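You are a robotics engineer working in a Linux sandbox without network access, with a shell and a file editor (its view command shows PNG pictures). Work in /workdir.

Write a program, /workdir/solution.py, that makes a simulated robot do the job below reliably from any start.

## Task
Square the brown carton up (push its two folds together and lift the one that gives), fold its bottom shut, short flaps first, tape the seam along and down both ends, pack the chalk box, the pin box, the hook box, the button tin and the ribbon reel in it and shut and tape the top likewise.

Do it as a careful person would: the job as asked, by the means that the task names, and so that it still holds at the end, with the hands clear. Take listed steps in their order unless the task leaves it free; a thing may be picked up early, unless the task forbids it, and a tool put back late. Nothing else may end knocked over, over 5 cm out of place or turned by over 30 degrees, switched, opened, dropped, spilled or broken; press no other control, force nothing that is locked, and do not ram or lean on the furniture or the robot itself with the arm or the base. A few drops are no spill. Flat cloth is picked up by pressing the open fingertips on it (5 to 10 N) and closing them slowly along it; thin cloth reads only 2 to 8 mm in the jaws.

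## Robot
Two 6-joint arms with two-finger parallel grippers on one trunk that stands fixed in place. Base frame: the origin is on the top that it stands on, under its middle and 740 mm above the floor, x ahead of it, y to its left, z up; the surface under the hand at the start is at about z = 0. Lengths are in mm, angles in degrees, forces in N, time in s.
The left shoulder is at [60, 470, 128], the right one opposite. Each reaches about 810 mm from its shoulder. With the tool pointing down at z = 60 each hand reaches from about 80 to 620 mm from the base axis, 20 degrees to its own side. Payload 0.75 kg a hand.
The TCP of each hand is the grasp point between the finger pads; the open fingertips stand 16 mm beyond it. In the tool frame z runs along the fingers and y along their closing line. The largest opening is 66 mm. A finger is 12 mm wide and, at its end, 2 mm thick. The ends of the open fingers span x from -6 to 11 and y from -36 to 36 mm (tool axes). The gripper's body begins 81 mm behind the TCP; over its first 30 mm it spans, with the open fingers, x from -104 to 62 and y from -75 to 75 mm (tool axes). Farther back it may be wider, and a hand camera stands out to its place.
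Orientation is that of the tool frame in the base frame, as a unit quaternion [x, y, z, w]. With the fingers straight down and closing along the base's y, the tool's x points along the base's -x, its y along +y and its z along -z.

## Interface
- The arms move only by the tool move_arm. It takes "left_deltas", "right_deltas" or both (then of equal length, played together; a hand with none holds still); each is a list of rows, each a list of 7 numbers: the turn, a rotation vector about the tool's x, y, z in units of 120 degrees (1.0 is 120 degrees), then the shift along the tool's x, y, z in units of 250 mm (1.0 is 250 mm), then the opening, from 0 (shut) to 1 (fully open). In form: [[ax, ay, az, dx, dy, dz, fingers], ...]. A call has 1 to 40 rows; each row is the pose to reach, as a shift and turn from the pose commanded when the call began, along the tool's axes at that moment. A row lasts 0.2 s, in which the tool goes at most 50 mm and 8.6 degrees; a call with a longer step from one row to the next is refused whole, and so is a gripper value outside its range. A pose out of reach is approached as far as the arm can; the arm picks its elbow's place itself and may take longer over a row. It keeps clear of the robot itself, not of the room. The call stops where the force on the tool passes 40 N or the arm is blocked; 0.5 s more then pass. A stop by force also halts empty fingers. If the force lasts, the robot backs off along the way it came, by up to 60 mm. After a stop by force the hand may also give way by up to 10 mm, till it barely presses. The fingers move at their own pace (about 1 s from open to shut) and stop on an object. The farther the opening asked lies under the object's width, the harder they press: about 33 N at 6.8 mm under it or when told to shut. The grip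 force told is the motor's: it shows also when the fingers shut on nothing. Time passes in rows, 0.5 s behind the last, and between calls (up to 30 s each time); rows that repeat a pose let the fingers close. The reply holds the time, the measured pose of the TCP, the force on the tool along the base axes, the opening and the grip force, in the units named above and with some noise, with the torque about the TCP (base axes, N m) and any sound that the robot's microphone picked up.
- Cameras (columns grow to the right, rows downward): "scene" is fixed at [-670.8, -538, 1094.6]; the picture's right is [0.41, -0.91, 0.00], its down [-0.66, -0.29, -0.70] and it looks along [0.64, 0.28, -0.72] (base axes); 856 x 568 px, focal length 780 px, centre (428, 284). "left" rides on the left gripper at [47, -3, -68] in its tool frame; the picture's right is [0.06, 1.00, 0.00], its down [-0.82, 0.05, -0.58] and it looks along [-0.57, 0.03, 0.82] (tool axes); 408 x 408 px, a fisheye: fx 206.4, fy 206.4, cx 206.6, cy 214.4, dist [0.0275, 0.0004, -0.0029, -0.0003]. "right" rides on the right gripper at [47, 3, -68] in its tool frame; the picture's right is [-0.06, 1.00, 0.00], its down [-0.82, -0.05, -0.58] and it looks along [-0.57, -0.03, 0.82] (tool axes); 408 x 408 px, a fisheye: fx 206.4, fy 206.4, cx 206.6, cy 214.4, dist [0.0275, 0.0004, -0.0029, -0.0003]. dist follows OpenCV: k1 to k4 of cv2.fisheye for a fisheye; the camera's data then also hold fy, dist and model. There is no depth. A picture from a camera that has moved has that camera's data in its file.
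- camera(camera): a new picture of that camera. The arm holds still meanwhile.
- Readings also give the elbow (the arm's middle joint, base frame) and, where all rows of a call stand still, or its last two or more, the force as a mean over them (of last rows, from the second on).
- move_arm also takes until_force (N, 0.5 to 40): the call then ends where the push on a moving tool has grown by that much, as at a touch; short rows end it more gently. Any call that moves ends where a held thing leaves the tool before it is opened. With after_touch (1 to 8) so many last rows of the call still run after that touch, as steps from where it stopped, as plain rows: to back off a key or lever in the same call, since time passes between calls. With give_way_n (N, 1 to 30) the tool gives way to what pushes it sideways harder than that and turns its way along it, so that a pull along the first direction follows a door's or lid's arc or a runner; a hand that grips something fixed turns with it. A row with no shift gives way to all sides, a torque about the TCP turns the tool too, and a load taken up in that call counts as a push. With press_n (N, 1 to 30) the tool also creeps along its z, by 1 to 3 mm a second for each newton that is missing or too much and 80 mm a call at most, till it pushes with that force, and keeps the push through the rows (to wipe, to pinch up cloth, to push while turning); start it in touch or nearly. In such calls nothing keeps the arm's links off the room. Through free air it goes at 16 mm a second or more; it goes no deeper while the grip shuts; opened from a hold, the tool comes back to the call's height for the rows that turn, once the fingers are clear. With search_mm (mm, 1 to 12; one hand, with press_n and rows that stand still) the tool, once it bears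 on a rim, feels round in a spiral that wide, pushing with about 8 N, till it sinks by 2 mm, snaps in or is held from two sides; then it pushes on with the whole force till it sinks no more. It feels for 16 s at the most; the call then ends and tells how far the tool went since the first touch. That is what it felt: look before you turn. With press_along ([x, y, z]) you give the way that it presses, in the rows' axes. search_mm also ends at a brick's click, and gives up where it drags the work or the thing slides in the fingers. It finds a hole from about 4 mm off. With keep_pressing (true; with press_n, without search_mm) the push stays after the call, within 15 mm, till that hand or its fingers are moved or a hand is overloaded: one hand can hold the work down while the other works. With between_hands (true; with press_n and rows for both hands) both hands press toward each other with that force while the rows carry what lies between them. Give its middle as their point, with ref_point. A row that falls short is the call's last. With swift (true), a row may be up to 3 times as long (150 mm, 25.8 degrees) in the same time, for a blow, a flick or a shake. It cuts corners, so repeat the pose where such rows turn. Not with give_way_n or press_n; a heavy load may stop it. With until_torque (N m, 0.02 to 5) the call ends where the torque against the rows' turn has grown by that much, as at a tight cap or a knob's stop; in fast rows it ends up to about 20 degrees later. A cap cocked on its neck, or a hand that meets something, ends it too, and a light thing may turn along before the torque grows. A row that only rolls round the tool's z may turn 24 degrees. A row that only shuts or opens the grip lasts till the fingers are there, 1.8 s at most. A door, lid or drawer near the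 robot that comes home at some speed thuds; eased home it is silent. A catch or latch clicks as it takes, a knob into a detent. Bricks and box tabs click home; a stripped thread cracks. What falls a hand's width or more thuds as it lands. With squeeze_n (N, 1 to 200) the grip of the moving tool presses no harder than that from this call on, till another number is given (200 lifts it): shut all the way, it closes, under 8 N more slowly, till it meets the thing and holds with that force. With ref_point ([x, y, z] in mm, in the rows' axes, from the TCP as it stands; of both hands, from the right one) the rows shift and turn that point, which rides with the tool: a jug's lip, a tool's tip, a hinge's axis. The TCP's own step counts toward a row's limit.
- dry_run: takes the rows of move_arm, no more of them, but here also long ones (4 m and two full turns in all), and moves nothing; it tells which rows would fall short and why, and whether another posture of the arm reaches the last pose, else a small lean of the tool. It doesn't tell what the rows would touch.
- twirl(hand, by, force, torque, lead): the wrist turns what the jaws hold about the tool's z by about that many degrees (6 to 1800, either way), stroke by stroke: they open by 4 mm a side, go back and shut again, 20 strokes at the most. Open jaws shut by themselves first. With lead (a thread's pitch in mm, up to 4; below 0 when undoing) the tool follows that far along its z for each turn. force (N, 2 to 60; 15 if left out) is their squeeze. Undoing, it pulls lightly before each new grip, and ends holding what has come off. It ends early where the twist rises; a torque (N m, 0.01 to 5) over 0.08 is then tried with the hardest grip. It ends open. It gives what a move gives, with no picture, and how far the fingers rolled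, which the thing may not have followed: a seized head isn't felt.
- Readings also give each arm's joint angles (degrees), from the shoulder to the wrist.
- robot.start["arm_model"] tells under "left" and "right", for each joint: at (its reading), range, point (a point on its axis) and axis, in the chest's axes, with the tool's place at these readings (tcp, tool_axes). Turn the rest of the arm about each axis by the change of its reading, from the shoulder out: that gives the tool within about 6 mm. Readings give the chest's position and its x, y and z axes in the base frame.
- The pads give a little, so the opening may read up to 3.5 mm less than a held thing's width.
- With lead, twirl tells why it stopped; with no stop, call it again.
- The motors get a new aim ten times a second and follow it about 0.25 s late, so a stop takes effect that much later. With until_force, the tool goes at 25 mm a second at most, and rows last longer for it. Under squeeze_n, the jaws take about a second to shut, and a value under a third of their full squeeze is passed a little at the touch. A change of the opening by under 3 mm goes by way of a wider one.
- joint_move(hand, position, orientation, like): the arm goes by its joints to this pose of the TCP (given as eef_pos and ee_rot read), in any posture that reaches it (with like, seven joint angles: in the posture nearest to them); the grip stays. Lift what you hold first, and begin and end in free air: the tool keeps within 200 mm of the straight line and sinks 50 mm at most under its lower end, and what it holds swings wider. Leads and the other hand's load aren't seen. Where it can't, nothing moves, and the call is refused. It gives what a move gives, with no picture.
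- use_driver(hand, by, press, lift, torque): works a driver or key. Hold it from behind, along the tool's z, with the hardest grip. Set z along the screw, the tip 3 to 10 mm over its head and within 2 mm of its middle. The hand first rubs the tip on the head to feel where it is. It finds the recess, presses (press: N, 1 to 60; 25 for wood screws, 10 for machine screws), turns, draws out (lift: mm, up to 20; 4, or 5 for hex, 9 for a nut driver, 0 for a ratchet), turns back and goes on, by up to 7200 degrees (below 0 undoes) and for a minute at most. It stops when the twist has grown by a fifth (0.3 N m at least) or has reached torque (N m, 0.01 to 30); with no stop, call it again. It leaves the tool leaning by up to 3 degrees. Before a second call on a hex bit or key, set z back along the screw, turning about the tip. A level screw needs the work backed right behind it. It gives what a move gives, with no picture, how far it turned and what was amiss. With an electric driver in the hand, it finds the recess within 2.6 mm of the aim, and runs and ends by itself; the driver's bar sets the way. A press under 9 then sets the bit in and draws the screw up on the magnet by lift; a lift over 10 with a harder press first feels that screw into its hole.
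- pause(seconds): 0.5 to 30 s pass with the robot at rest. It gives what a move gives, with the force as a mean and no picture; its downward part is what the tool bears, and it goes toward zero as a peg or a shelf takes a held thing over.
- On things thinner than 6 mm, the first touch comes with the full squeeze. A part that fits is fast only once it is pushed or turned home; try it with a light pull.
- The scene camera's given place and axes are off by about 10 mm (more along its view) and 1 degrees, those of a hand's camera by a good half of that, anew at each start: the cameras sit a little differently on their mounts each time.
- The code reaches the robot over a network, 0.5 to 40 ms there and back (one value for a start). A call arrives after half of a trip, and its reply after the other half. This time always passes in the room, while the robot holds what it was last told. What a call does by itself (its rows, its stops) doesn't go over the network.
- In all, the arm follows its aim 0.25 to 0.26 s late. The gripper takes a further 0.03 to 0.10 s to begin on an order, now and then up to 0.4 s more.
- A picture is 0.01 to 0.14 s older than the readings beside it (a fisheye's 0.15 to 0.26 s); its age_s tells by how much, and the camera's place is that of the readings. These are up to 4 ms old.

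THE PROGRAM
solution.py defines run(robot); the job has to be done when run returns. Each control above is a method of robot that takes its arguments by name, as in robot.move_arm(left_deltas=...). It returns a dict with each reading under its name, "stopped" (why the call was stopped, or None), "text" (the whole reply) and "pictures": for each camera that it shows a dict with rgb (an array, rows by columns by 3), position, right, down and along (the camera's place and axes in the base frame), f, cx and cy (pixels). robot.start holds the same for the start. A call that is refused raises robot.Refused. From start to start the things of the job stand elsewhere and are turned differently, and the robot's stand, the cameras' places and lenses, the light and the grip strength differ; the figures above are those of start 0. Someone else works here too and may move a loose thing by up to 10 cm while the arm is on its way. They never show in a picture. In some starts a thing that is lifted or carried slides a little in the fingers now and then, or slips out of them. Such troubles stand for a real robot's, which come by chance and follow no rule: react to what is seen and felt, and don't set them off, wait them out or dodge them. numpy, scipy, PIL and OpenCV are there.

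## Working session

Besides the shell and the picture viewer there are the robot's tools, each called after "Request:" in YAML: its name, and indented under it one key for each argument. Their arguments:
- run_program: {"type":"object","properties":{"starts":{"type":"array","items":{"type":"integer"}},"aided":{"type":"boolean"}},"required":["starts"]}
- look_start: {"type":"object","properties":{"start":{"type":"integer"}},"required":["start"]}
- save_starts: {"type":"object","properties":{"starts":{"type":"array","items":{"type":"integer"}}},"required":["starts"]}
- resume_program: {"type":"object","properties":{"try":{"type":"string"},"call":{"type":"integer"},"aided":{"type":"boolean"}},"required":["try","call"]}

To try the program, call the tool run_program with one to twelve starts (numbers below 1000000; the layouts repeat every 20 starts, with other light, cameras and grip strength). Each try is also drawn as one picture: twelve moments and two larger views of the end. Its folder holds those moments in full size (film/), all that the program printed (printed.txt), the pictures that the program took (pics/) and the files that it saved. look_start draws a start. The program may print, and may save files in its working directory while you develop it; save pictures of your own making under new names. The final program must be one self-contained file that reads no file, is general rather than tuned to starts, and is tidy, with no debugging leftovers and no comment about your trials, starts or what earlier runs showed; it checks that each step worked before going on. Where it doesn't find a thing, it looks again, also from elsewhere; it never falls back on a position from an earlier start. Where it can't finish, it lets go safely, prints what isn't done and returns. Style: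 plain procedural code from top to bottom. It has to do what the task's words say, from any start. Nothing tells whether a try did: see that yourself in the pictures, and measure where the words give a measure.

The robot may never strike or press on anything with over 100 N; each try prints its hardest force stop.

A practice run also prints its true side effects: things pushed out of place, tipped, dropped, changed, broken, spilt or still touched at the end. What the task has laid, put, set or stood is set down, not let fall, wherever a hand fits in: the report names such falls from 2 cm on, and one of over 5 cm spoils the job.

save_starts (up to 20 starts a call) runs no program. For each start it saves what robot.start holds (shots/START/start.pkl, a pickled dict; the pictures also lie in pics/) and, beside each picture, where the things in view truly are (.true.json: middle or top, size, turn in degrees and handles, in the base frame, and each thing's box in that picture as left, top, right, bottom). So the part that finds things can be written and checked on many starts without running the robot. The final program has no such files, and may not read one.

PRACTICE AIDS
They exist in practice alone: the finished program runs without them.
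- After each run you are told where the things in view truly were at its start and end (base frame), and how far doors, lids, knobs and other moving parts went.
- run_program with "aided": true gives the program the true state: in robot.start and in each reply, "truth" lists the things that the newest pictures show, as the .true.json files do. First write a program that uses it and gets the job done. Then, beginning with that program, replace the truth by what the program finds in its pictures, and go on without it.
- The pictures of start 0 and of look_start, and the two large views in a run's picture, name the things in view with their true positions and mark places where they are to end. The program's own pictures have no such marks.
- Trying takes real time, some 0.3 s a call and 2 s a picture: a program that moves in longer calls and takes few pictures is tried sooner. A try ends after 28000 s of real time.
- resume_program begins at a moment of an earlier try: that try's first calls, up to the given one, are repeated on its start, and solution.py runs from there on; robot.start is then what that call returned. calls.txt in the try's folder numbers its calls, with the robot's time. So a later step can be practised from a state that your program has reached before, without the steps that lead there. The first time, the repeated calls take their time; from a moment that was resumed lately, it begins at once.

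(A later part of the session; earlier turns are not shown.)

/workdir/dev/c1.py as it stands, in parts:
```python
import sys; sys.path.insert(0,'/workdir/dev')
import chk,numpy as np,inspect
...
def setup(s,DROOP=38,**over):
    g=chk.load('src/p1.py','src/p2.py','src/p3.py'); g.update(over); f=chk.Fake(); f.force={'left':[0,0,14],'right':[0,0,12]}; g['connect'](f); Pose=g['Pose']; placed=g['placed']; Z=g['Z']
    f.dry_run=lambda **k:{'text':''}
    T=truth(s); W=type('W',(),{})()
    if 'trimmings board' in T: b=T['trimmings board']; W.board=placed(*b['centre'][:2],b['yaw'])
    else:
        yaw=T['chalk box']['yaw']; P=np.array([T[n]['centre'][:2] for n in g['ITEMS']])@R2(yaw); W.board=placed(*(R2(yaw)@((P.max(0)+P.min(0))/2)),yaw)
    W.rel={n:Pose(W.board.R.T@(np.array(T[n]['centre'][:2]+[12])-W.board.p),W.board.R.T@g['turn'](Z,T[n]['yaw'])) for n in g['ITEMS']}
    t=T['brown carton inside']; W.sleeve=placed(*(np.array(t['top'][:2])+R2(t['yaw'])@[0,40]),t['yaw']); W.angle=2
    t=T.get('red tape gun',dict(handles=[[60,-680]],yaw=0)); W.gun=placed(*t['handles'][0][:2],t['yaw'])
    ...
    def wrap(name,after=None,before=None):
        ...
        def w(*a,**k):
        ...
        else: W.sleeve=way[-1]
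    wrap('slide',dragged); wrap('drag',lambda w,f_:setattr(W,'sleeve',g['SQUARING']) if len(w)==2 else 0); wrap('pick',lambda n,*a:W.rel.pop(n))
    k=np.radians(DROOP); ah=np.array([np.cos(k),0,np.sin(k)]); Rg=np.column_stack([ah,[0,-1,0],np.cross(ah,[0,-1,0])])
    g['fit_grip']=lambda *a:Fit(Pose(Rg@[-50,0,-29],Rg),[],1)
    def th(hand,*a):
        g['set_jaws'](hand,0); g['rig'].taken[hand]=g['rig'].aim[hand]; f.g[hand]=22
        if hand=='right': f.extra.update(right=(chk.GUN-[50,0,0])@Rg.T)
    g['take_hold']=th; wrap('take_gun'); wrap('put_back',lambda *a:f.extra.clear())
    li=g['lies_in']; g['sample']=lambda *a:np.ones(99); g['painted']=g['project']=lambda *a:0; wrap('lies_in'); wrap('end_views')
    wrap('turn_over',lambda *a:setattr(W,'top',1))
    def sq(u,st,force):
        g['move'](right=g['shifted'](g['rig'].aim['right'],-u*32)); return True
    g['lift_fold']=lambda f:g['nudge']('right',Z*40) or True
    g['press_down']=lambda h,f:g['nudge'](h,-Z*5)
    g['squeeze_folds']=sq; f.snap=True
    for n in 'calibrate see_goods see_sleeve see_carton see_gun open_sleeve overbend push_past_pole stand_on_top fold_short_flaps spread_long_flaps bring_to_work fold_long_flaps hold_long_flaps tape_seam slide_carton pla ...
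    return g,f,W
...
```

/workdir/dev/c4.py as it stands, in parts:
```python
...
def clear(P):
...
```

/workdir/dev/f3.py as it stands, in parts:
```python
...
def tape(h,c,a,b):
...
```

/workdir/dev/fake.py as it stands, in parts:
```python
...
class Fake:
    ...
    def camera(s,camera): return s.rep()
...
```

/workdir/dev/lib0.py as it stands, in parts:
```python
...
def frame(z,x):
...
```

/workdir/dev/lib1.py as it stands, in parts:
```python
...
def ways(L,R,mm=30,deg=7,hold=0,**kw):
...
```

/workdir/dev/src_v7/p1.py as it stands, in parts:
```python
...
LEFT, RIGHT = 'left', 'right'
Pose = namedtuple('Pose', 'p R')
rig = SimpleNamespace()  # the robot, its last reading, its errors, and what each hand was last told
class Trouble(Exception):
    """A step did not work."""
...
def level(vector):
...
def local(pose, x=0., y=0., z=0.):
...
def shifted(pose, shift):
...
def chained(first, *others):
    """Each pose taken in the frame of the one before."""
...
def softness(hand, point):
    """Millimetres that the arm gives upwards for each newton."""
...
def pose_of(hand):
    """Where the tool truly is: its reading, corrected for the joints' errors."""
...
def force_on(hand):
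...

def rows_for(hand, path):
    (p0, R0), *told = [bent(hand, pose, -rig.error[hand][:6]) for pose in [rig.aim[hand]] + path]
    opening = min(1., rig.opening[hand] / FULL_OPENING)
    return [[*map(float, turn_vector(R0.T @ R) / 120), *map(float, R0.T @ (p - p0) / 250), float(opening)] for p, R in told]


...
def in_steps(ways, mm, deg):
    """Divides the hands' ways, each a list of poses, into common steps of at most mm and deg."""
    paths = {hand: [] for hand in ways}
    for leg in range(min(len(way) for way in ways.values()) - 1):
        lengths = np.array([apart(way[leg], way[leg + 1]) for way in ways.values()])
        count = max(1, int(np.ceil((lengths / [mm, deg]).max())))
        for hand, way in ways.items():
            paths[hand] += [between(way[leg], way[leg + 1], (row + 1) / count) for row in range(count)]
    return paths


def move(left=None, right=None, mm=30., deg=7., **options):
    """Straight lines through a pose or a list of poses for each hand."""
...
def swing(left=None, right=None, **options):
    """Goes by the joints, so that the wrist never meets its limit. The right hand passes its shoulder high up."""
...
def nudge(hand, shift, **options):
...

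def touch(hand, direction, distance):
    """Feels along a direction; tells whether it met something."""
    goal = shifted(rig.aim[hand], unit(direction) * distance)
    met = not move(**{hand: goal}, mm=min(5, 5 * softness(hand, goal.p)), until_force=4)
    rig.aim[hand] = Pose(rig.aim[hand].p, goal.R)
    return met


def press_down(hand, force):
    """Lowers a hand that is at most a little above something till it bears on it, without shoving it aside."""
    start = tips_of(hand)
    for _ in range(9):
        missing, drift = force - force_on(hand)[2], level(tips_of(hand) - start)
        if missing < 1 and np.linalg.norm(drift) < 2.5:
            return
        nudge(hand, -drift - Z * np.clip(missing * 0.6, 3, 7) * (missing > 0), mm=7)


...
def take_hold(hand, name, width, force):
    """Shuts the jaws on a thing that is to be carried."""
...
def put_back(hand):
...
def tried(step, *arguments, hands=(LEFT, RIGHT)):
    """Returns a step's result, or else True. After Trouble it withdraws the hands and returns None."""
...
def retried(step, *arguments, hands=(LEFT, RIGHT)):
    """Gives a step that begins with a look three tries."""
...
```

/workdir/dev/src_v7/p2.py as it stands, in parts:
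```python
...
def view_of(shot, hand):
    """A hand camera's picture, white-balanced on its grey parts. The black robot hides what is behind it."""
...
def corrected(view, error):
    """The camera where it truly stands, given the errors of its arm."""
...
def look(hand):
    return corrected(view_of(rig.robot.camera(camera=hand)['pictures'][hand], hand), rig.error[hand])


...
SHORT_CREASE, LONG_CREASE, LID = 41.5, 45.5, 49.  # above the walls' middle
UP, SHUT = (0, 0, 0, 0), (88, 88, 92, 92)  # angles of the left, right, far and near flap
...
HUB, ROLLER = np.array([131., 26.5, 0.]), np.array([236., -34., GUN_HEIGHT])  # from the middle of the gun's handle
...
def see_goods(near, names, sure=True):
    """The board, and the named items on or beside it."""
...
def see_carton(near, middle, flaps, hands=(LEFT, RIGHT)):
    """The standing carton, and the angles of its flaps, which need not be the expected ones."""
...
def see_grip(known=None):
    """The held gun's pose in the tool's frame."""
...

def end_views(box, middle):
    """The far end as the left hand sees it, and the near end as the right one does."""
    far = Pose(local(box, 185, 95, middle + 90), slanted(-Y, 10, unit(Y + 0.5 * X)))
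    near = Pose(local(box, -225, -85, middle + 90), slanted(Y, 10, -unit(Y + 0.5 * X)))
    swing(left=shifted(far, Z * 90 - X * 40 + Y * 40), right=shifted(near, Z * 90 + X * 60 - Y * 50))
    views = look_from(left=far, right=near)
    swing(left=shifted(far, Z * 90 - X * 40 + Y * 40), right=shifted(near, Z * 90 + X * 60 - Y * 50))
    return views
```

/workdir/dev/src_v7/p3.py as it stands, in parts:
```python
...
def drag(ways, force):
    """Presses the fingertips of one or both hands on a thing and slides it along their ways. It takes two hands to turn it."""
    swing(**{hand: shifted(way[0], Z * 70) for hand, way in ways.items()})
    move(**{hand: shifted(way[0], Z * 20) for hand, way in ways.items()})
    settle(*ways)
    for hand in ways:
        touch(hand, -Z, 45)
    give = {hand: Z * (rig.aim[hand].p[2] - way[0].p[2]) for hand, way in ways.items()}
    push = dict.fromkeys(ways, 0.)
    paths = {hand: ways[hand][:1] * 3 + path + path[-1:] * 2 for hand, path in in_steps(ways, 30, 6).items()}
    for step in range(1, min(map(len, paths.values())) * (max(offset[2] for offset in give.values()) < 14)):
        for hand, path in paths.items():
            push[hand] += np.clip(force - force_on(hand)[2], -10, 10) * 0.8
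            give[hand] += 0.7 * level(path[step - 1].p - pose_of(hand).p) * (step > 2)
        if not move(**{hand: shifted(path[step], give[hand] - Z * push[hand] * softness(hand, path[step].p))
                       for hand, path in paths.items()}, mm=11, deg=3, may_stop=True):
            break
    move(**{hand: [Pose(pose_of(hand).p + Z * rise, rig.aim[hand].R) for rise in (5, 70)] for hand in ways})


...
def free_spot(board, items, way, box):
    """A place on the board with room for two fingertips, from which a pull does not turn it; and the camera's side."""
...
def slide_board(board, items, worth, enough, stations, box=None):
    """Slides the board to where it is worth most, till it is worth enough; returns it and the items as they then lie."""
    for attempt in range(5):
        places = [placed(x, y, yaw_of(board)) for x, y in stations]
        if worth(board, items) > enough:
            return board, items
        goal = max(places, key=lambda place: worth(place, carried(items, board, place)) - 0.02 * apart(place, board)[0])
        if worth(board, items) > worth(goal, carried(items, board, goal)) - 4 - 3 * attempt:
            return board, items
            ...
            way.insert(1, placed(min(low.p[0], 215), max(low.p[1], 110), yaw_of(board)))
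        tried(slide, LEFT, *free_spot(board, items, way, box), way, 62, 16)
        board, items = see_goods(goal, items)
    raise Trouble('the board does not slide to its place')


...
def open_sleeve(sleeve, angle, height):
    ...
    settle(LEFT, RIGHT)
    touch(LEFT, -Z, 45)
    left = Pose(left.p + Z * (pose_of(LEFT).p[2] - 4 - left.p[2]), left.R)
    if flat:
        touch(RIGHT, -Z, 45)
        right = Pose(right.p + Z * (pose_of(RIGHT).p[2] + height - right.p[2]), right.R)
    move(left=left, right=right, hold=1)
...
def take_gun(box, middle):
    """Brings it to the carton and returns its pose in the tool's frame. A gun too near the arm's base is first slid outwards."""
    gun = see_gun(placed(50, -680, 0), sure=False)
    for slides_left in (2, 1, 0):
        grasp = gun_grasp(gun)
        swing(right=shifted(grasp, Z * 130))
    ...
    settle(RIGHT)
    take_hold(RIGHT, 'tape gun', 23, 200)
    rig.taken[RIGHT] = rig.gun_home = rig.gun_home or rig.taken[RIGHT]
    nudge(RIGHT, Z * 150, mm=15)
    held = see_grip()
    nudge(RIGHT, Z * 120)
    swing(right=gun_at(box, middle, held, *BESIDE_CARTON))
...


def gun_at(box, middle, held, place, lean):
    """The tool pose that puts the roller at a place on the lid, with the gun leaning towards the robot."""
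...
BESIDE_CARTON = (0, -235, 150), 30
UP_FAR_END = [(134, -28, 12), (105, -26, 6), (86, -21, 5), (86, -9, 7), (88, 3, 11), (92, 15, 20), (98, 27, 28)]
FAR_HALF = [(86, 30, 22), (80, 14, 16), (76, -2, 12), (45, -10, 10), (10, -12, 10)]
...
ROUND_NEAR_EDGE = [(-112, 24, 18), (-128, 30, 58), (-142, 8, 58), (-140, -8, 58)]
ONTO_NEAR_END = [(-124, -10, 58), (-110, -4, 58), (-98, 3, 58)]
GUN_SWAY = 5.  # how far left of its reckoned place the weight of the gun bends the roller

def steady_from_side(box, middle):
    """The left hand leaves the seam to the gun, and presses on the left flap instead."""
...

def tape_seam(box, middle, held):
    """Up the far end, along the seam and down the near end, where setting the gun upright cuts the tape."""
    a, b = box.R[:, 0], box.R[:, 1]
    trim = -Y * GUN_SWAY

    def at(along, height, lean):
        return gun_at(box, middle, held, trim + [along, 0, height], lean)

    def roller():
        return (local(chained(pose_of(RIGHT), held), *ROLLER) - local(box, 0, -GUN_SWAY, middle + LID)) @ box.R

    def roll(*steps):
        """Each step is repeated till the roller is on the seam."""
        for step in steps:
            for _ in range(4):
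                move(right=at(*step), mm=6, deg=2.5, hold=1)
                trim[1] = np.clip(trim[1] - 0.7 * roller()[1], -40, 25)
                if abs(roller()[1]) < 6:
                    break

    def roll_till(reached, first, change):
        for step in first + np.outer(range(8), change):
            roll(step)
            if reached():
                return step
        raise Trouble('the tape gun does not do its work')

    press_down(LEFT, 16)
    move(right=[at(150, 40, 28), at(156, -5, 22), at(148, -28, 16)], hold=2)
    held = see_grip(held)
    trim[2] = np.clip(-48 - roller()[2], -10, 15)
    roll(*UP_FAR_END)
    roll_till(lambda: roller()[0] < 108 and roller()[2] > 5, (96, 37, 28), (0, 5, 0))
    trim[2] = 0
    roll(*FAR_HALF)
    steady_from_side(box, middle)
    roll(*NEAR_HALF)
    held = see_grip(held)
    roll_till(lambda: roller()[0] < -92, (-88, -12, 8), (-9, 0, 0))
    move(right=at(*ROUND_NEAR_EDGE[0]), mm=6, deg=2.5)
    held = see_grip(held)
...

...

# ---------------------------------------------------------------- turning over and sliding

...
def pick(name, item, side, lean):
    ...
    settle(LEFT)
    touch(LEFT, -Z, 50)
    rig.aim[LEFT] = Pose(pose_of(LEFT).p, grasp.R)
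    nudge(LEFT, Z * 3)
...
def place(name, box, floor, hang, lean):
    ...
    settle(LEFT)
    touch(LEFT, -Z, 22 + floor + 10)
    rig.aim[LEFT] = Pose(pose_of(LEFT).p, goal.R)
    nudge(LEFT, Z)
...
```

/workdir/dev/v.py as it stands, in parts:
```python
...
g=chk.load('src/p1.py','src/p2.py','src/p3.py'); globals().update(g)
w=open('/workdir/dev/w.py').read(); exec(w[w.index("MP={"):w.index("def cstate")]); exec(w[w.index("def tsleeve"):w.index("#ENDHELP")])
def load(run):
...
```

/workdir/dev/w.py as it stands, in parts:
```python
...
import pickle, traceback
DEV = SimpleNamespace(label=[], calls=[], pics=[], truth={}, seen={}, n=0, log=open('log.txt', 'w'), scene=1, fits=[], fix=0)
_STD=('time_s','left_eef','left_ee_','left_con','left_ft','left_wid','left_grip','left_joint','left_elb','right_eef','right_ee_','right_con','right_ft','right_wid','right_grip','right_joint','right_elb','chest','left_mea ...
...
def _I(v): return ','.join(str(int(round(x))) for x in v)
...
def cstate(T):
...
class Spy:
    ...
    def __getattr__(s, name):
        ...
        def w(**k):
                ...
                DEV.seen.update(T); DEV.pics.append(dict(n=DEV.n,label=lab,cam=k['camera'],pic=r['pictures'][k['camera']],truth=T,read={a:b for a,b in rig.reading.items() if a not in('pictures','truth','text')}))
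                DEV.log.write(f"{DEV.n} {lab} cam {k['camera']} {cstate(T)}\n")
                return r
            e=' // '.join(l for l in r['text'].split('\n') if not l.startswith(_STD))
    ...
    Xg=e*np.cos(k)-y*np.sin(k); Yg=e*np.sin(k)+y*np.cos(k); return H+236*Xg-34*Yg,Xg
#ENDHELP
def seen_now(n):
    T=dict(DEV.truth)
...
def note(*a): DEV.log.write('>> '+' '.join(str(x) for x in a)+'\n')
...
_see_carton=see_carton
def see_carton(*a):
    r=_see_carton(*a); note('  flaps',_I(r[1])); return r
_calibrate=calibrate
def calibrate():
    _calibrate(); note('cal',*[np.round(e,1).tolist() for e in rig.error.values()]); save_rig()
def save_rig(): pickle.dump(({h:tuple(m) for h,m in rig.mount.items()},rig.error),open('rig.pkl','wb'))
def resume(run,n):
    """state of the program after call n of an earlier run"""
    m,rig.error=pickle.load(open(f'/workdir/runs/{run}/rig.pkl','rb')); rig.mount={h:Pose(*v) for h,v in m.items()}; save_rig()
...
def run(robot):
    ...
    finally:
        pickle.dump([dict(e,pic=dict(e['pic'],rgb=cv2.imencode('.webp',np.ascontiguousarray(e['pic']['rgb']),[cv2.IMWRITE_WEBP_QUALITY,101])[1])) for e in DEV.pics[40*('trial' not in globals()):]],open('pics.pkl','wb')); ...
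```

```bash
cd /workdir && cat > /tmp/ed.py <<'EOF'
def edit(path, *pairs):
    s=open(path).read()
    for old,new in pairs:
        assert s.count(old)==1,(path,old,s.count(old))
        s=s.replace(old,new)
    open(path,'w').write(s)
def between(path,a,b):
    s=open(path).read(); i=s.index(a); return s[i:s.index(b,i)] if b else s[i:]
EOF
cp /tmp/ed.py dev/ed.py; cat > /tmp/e1.py <<'EOF'
import sys; sys.path.insert(0,'/workdir/dev')
from ed import *
edit('src/p1.py',
(between('src/p1.py','def touch(','def press_down'),'''def touch(hand, height):
    """Feels down for what should stop the tool at a height, and once more if it stops early. Returns how much higher it is."""
    goal = Pose(level(rig.aim[hand].p), rig.aim[hand].R)
    for _ in range(2):
        move(**{hand: goal}, mm=min(5, 5 * softness(hand, goal.p + Z * height)), until_force=4)
        rig.aim[hand] = Pose(rig.aim[hand].p, goal.R)
        if pose_of(hand).p[2] < height + 8:
            break
    return pose_of(hand).p[2] - height


'''),
("""        rig.heard += re.findall(r'\\w+', ' '.join(re.findall(r'^heard(.*)', text, re.MULTILINE)))
""","""        listen(rig.reading)
"""),
("""def rows_for(""",'''def listen(reply):
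    """Tape rips as it is laid, and snaps where a strip ends."""
    rig.heard += re.findall(r'\\b(?:rip|snap)\\b', ' '.join(re.findall(r'^heard(.*)', reply['text'], re.MULTILINE)))


def rows_for('''))
ev=between('src/p2.py','def end_views',None)
edit('src/p2.py',('\n\n'+ev,'\n\n'),
("""    return corrected(view_of(rig.robot.camera(camera=hand)['pictures'][hand], hand), rig.error[hand])
""","""    reply = rig.robot.camera(camera=hand)
    listen(reply)
    return corrected(view_of(reply['pictures'][hand], hand), rig.error[hand])
"""))
edit('dev/w.py',("#ENDHELP\n","#ENDHELP\n"+ev.rstrip()+"\n"),
("""    r=_see_carton(*a); note('  flaps',_I(r[1])); return r
""","""    r=_see_carton(*a); note('  flaps',_I(r[1]))
    if DEV.taped: DEV.taped=False; end_views(r[0],a[1])
    return r
_tape_seam=tape_seam
def tape_seam(*a):
    r=_tape_seam(*a); DEV.taped=True; note('whole',r); return r
"""),("fits=[], fix=0)","fits=[], fix=0, taped=False)"),
("DEV.pics[40*('trial' not in globals()):]","DEV.pics[20*('trial' not in globals()):]"),
("""                DEV.log.write(f"{DEV.n} {lab} cam {k['camera']} {cstate(T)}\\n")""","""                DEV.log.write(f"{DEV.n} {lab} cam {k['camera']} {cstate(T)} {[l for l in r['text'].splitlines() if 'heard' in l] or ''}\\n")"""))
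edit('src/p3.py',
("""    for hand in ways:
        touch(hand, -Z, 45)
""","""    for hand, way in ways.items():
        if abs(touch(hand, way[0].p[2])) > 14:
            raise Trouble('the fingertips have come down on something else')
"""),
("range(1, min(map(len, paths.values())) * (max(offset[2] for offset in give.values()) < 14))","range(1, min(map(len, paths.values())))"),
("""        tried(slide, LEFT, *free_spot(board, items, way, box), way, 62, 16)
        board, items = see_goods(goal, items)
""","""        slid = tried(slide, LEFT, *free_spot(board, items, way, box), way, 62, 16)
        board, items = slid and tried(see_goods, goal, items) or see_goods(board, items)
"""),
("    touch(LEFT, -Z, 45)\n","    touch(LEFT, left.p[2])\n"),
("        touch(RIGHT, -Z, 45)\n","        touch(RIGHT, right.p[2])\n"),
("    touch(LEFT, -Z, 50)\n","    touch(LEFT, item.p[2] + 19)\n"),
("    touch(LEFT, -Z, 22 + floor + 10)\n","    touch(LEFT, goal.p[2])\n"),
("""    take_hold(RIGHT, 'tape gun', 23, 200)
""","""    take_hold(RIGHT, 'tape gun', 23, 18)
"""),
("""    nudge(RIGHT, Z * 150, mm=15)
    held = see_grip()
""","""    nudge(RIGHT, Z * 110, mm=15, hold=2)
    nudge(RIGHT, Z * 40, mm=15, squeeze_n=200)
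    held = see_grip()
"""),
('''    """Brings it to the carton and returns its pose in the tool's frame. A gun too near the arm's base is first slid outwards."""
''','''    """Brings it to the carton and returns its pose in the tool's frame. A gun too near the arm's base is first slid outwards.

    It is lifted with a light grip, so that it droops to its rest and cannot do so later."""
'''),
(between('src/p3.py','UP_FAR_END =','ONTO_NEAR_END'),'''UP_FAR_END = [(134, -28, 12), (105, -26, 6), (86, -21, 5), (86, -9, 7), (88, 3, 11)]
ROUND_FAR_EDGE = [(92, 15, 20), (98, 27, 28)]
ONTO_LID = [(86, 30, 22), (80, 14, 16)]
FAR_HALF = [(76, 2, 12), (48, 0, 12), (18, -2, 12)]
NEAR_HALF = [(-14, -5, 15), (-46, -11, 20), (-74, -17, 27), (-98, -22, 34), (-114, -25, 40)]
ROUND_NEAR_EDGE = [(-138, -8, 52), (-146, 2, 58), (-140, -8, 58)]
'''),
("GUN_SWAY = 5.","GUN_SWAY = 4."),
(between('src/p3.py','def tape_seam','# ---------------------------------------------------------------- turning'),'''def tape_seam(box, middle, held):
    """Up the far end, along the seam and down the near end, where setting the gun upright cuts the tape.

    Tells whether the strip is whole. The hand is aimed by the grip seen in the air; a load pries the gun from that."""
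    a, b = box.R[:, 0], box.R[:, 1]
    trim = -Y * GUN_SWAY

    def at(along, height, lean):
        return gun_at(box, middle, held, trim + [along, 0, height], lean)

    def roller():
        return (local(chained(pose_of(RIGHT), pried), *ROLLER) - local(box, 0, -GUN_SWAY, middle + LID)) @ box.R

    def roll(*steps, force=None):
        """Each step is repeated till the roller is on the seam, and bears on the lid with that force."""
        for step in steps:
            for _ in range(4):
                move(right=at(*step), mm=6, deg=2.5, hold=1)
                aside, missing = roller()[1], force - force_on(RIGHT)[2] if force else 0
                trim[1:] = np.clip(trim[1:] - [0.7 * aside, missing], [-40, -20], 25)
                if abs(aside) < 6 and missing < 4:
                    break

    def roll_till(reached, first, change, most, force=None):
        for step in first + np.outer(range(most), change):
            roll(step, force=force)
            if reached():
                return step
        raise Trouble('the tape gun does not do its work')

    press_down(LEFT, 16)
    move(right=[at(150, 40, 28), at(156, -5, 22), at(148, -28, 16)], hold=2)
    held = pried = see_grip(held)
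    trim[2] = np.clip(-48 - roller()[2], -10, 15)
    rig.heard.clear()
    roll(*UP_FAR_END)
    begun = rig.heard[-1:] == ['rip']
    rig.heard.clear()
    roll(*ROUND_FAR_EDGE)
    roll_till(lambda: roller()[0] < 108 and roller()[2] > 5, (96, 37, 28), (0, 5, 0), 8)
    held = pried = see_grip(held)
    trim[2] = 0
    roll(*ONTO_LID)
    roll(*FAR_HALF, force=9)
    steady_from_side(box, middle)
    pried = see_grip(pried)
    roll(*NEAR_HALF, force=7)
    pried = see_grip(pried)
    roll_till(lambda: roller()[0] < -90, (-124, -27, 44), (-7, 0, 0), 10, force=6)
    trim[2] = 0
    roll(*ROUND_NEAR_EDGE)
    held = pried = see_grip(held)
    rips = len(rig.heard) + 2
    trim += [0, -10, np.clip(-16 - roller()[2], -15, 15) * 0.8]
    roll(*ONTO_NEAR_END)
    low = roll_till(lambda: roller()[2] < -33, (-88, 0, 58), (0, -5, 0), 12)
    roll_till(lambda: rig.heard[-1:] != ['rip'], low + (0, 8, -6), (0, 4, -4), 7)
    nudge(RIGHT, -a * 55 - b * 15, mm=10)
    nudge(RIGHT, Z * 90 - b * 70, mm=15)
    lifted = shifted(rig.aim[LEFT], Z * 50)
    move(left=[lifted, shifted(lifted, Z * 50 + X * 80 + Y * 40)])
    swing(right=gun_at(box, middle, held, *BESIDE_CARTON))
    return begun and rig.heard[:rips] == ['rip'] * rips


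def shut_and_tape(middle, flaps):
    box = retried(shut_flaps, middle, flaps)
    whole = tape_seam(box, middle, retried(take_gun, box, middle, hands=[RIGHT]))
    put_back(RIGHT)
    box, flaps = see_carton(box, middle, SHUT)
    if not whole or min(flaps) < 70:
        raise Trouble('the tape has not stuck all the way')
    return box


'''))
edit('dev/c1.py',("; wrap('end_views')",""),("    g['squeeze_folds']=sq","""    def touch(h,z):
        g['move'](**{h:Pose(g['level'](g['rig'].aim[h].p)+Z*z,g['rig'].aim[h].R)},mm=5); return 0
    g['touch']=touch; ts=g['tape_seam']; g['tape_seam']=lambda *a:ts(*a) or True
    g['squeeze_folds']=sq"""))
EOF
python3 /tmp/e1.py && export OMP_NUM_THREADS=1 && python3 dev/c1.py 7 53 2>&1 | tail -40 | cut -c1-250
```

```text
 
open_sleeve 
overbend 
push_past_pole 
stand_on_top q6 9 r#97[-70, -159, 167]
see_carton 
spread_long_flaps 
fold_short_flaps 
bring_to_work 
fold_long_flaps 
hold_long_flaps pole 43 l#170[123, -38, 168]
see_gun 
take_gun q6 9 r#182[51, -656, 299]
tape_seam pole 31 l#200[99, 49, 198]; hh 17 l#200[115, -9, 198]
put_back 
turn_over wall 9 l#246[169, 101, 199]; leaf 14 r#242[219, -130, 190]
see_carton^ wall 12 l#247[167, 96, 209]
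spread_long_flaps^ 
see_goods^ 
pick:chalk box 
place:chalk box reach 17 l#274[205, -40, 205]
lies_in^ 
drag^ 
pick:button tin 
place:button tin reach 13 l#321[189, 0, 79]
pick:hook box 
place:hook box reach 17 l#339[205, -40, 205]
pick:ribbon reel 
place:ribbon reel reach 21 l#373[190, 1, 107]
pick:pin box 
place:pin box reach 17 l#391[205, -40, 205]
fold_short_flaps^ 
bring_to_work^ 
fold_long_flaps^ leaf 10 r#440[243, -220, 89]
hold_long_flaps^ pole 10 l#456[123, -38, 95]
see_gun^ 
take_gun^ q6 9 r#468[51, -656, 299]
tape_seam^ pole 9 l#471[123, -38, 90]; hh 17 l#486[115, -9, 125]
slide_carton^ hh 18 l#528[181, 52, 70]
550 1099.8000000000002 4
```

```bash
cd /workdir && wc -l src/*.py && cat dev/mk.sh && ls runs | tail -15
```

```text
  406 src/p1.py
  506 src/p2.py
  839 src/p3.py
 1751 total
#!/bin/bash
# usage: dev/mk.sh [trial file]
cd /workdir; cat src/p1.py src/p2.py src/p3.py dev/w.py $1 > solution.py; python3 -m py_compile solution.py && echo built
067_start117
067_start119
068_start110
069_start120
069_start121
069_start122
069_start123
069_start125
069_start126
069_start127
069_start129
069_start132
069_start133
069_start135
069_start139
```

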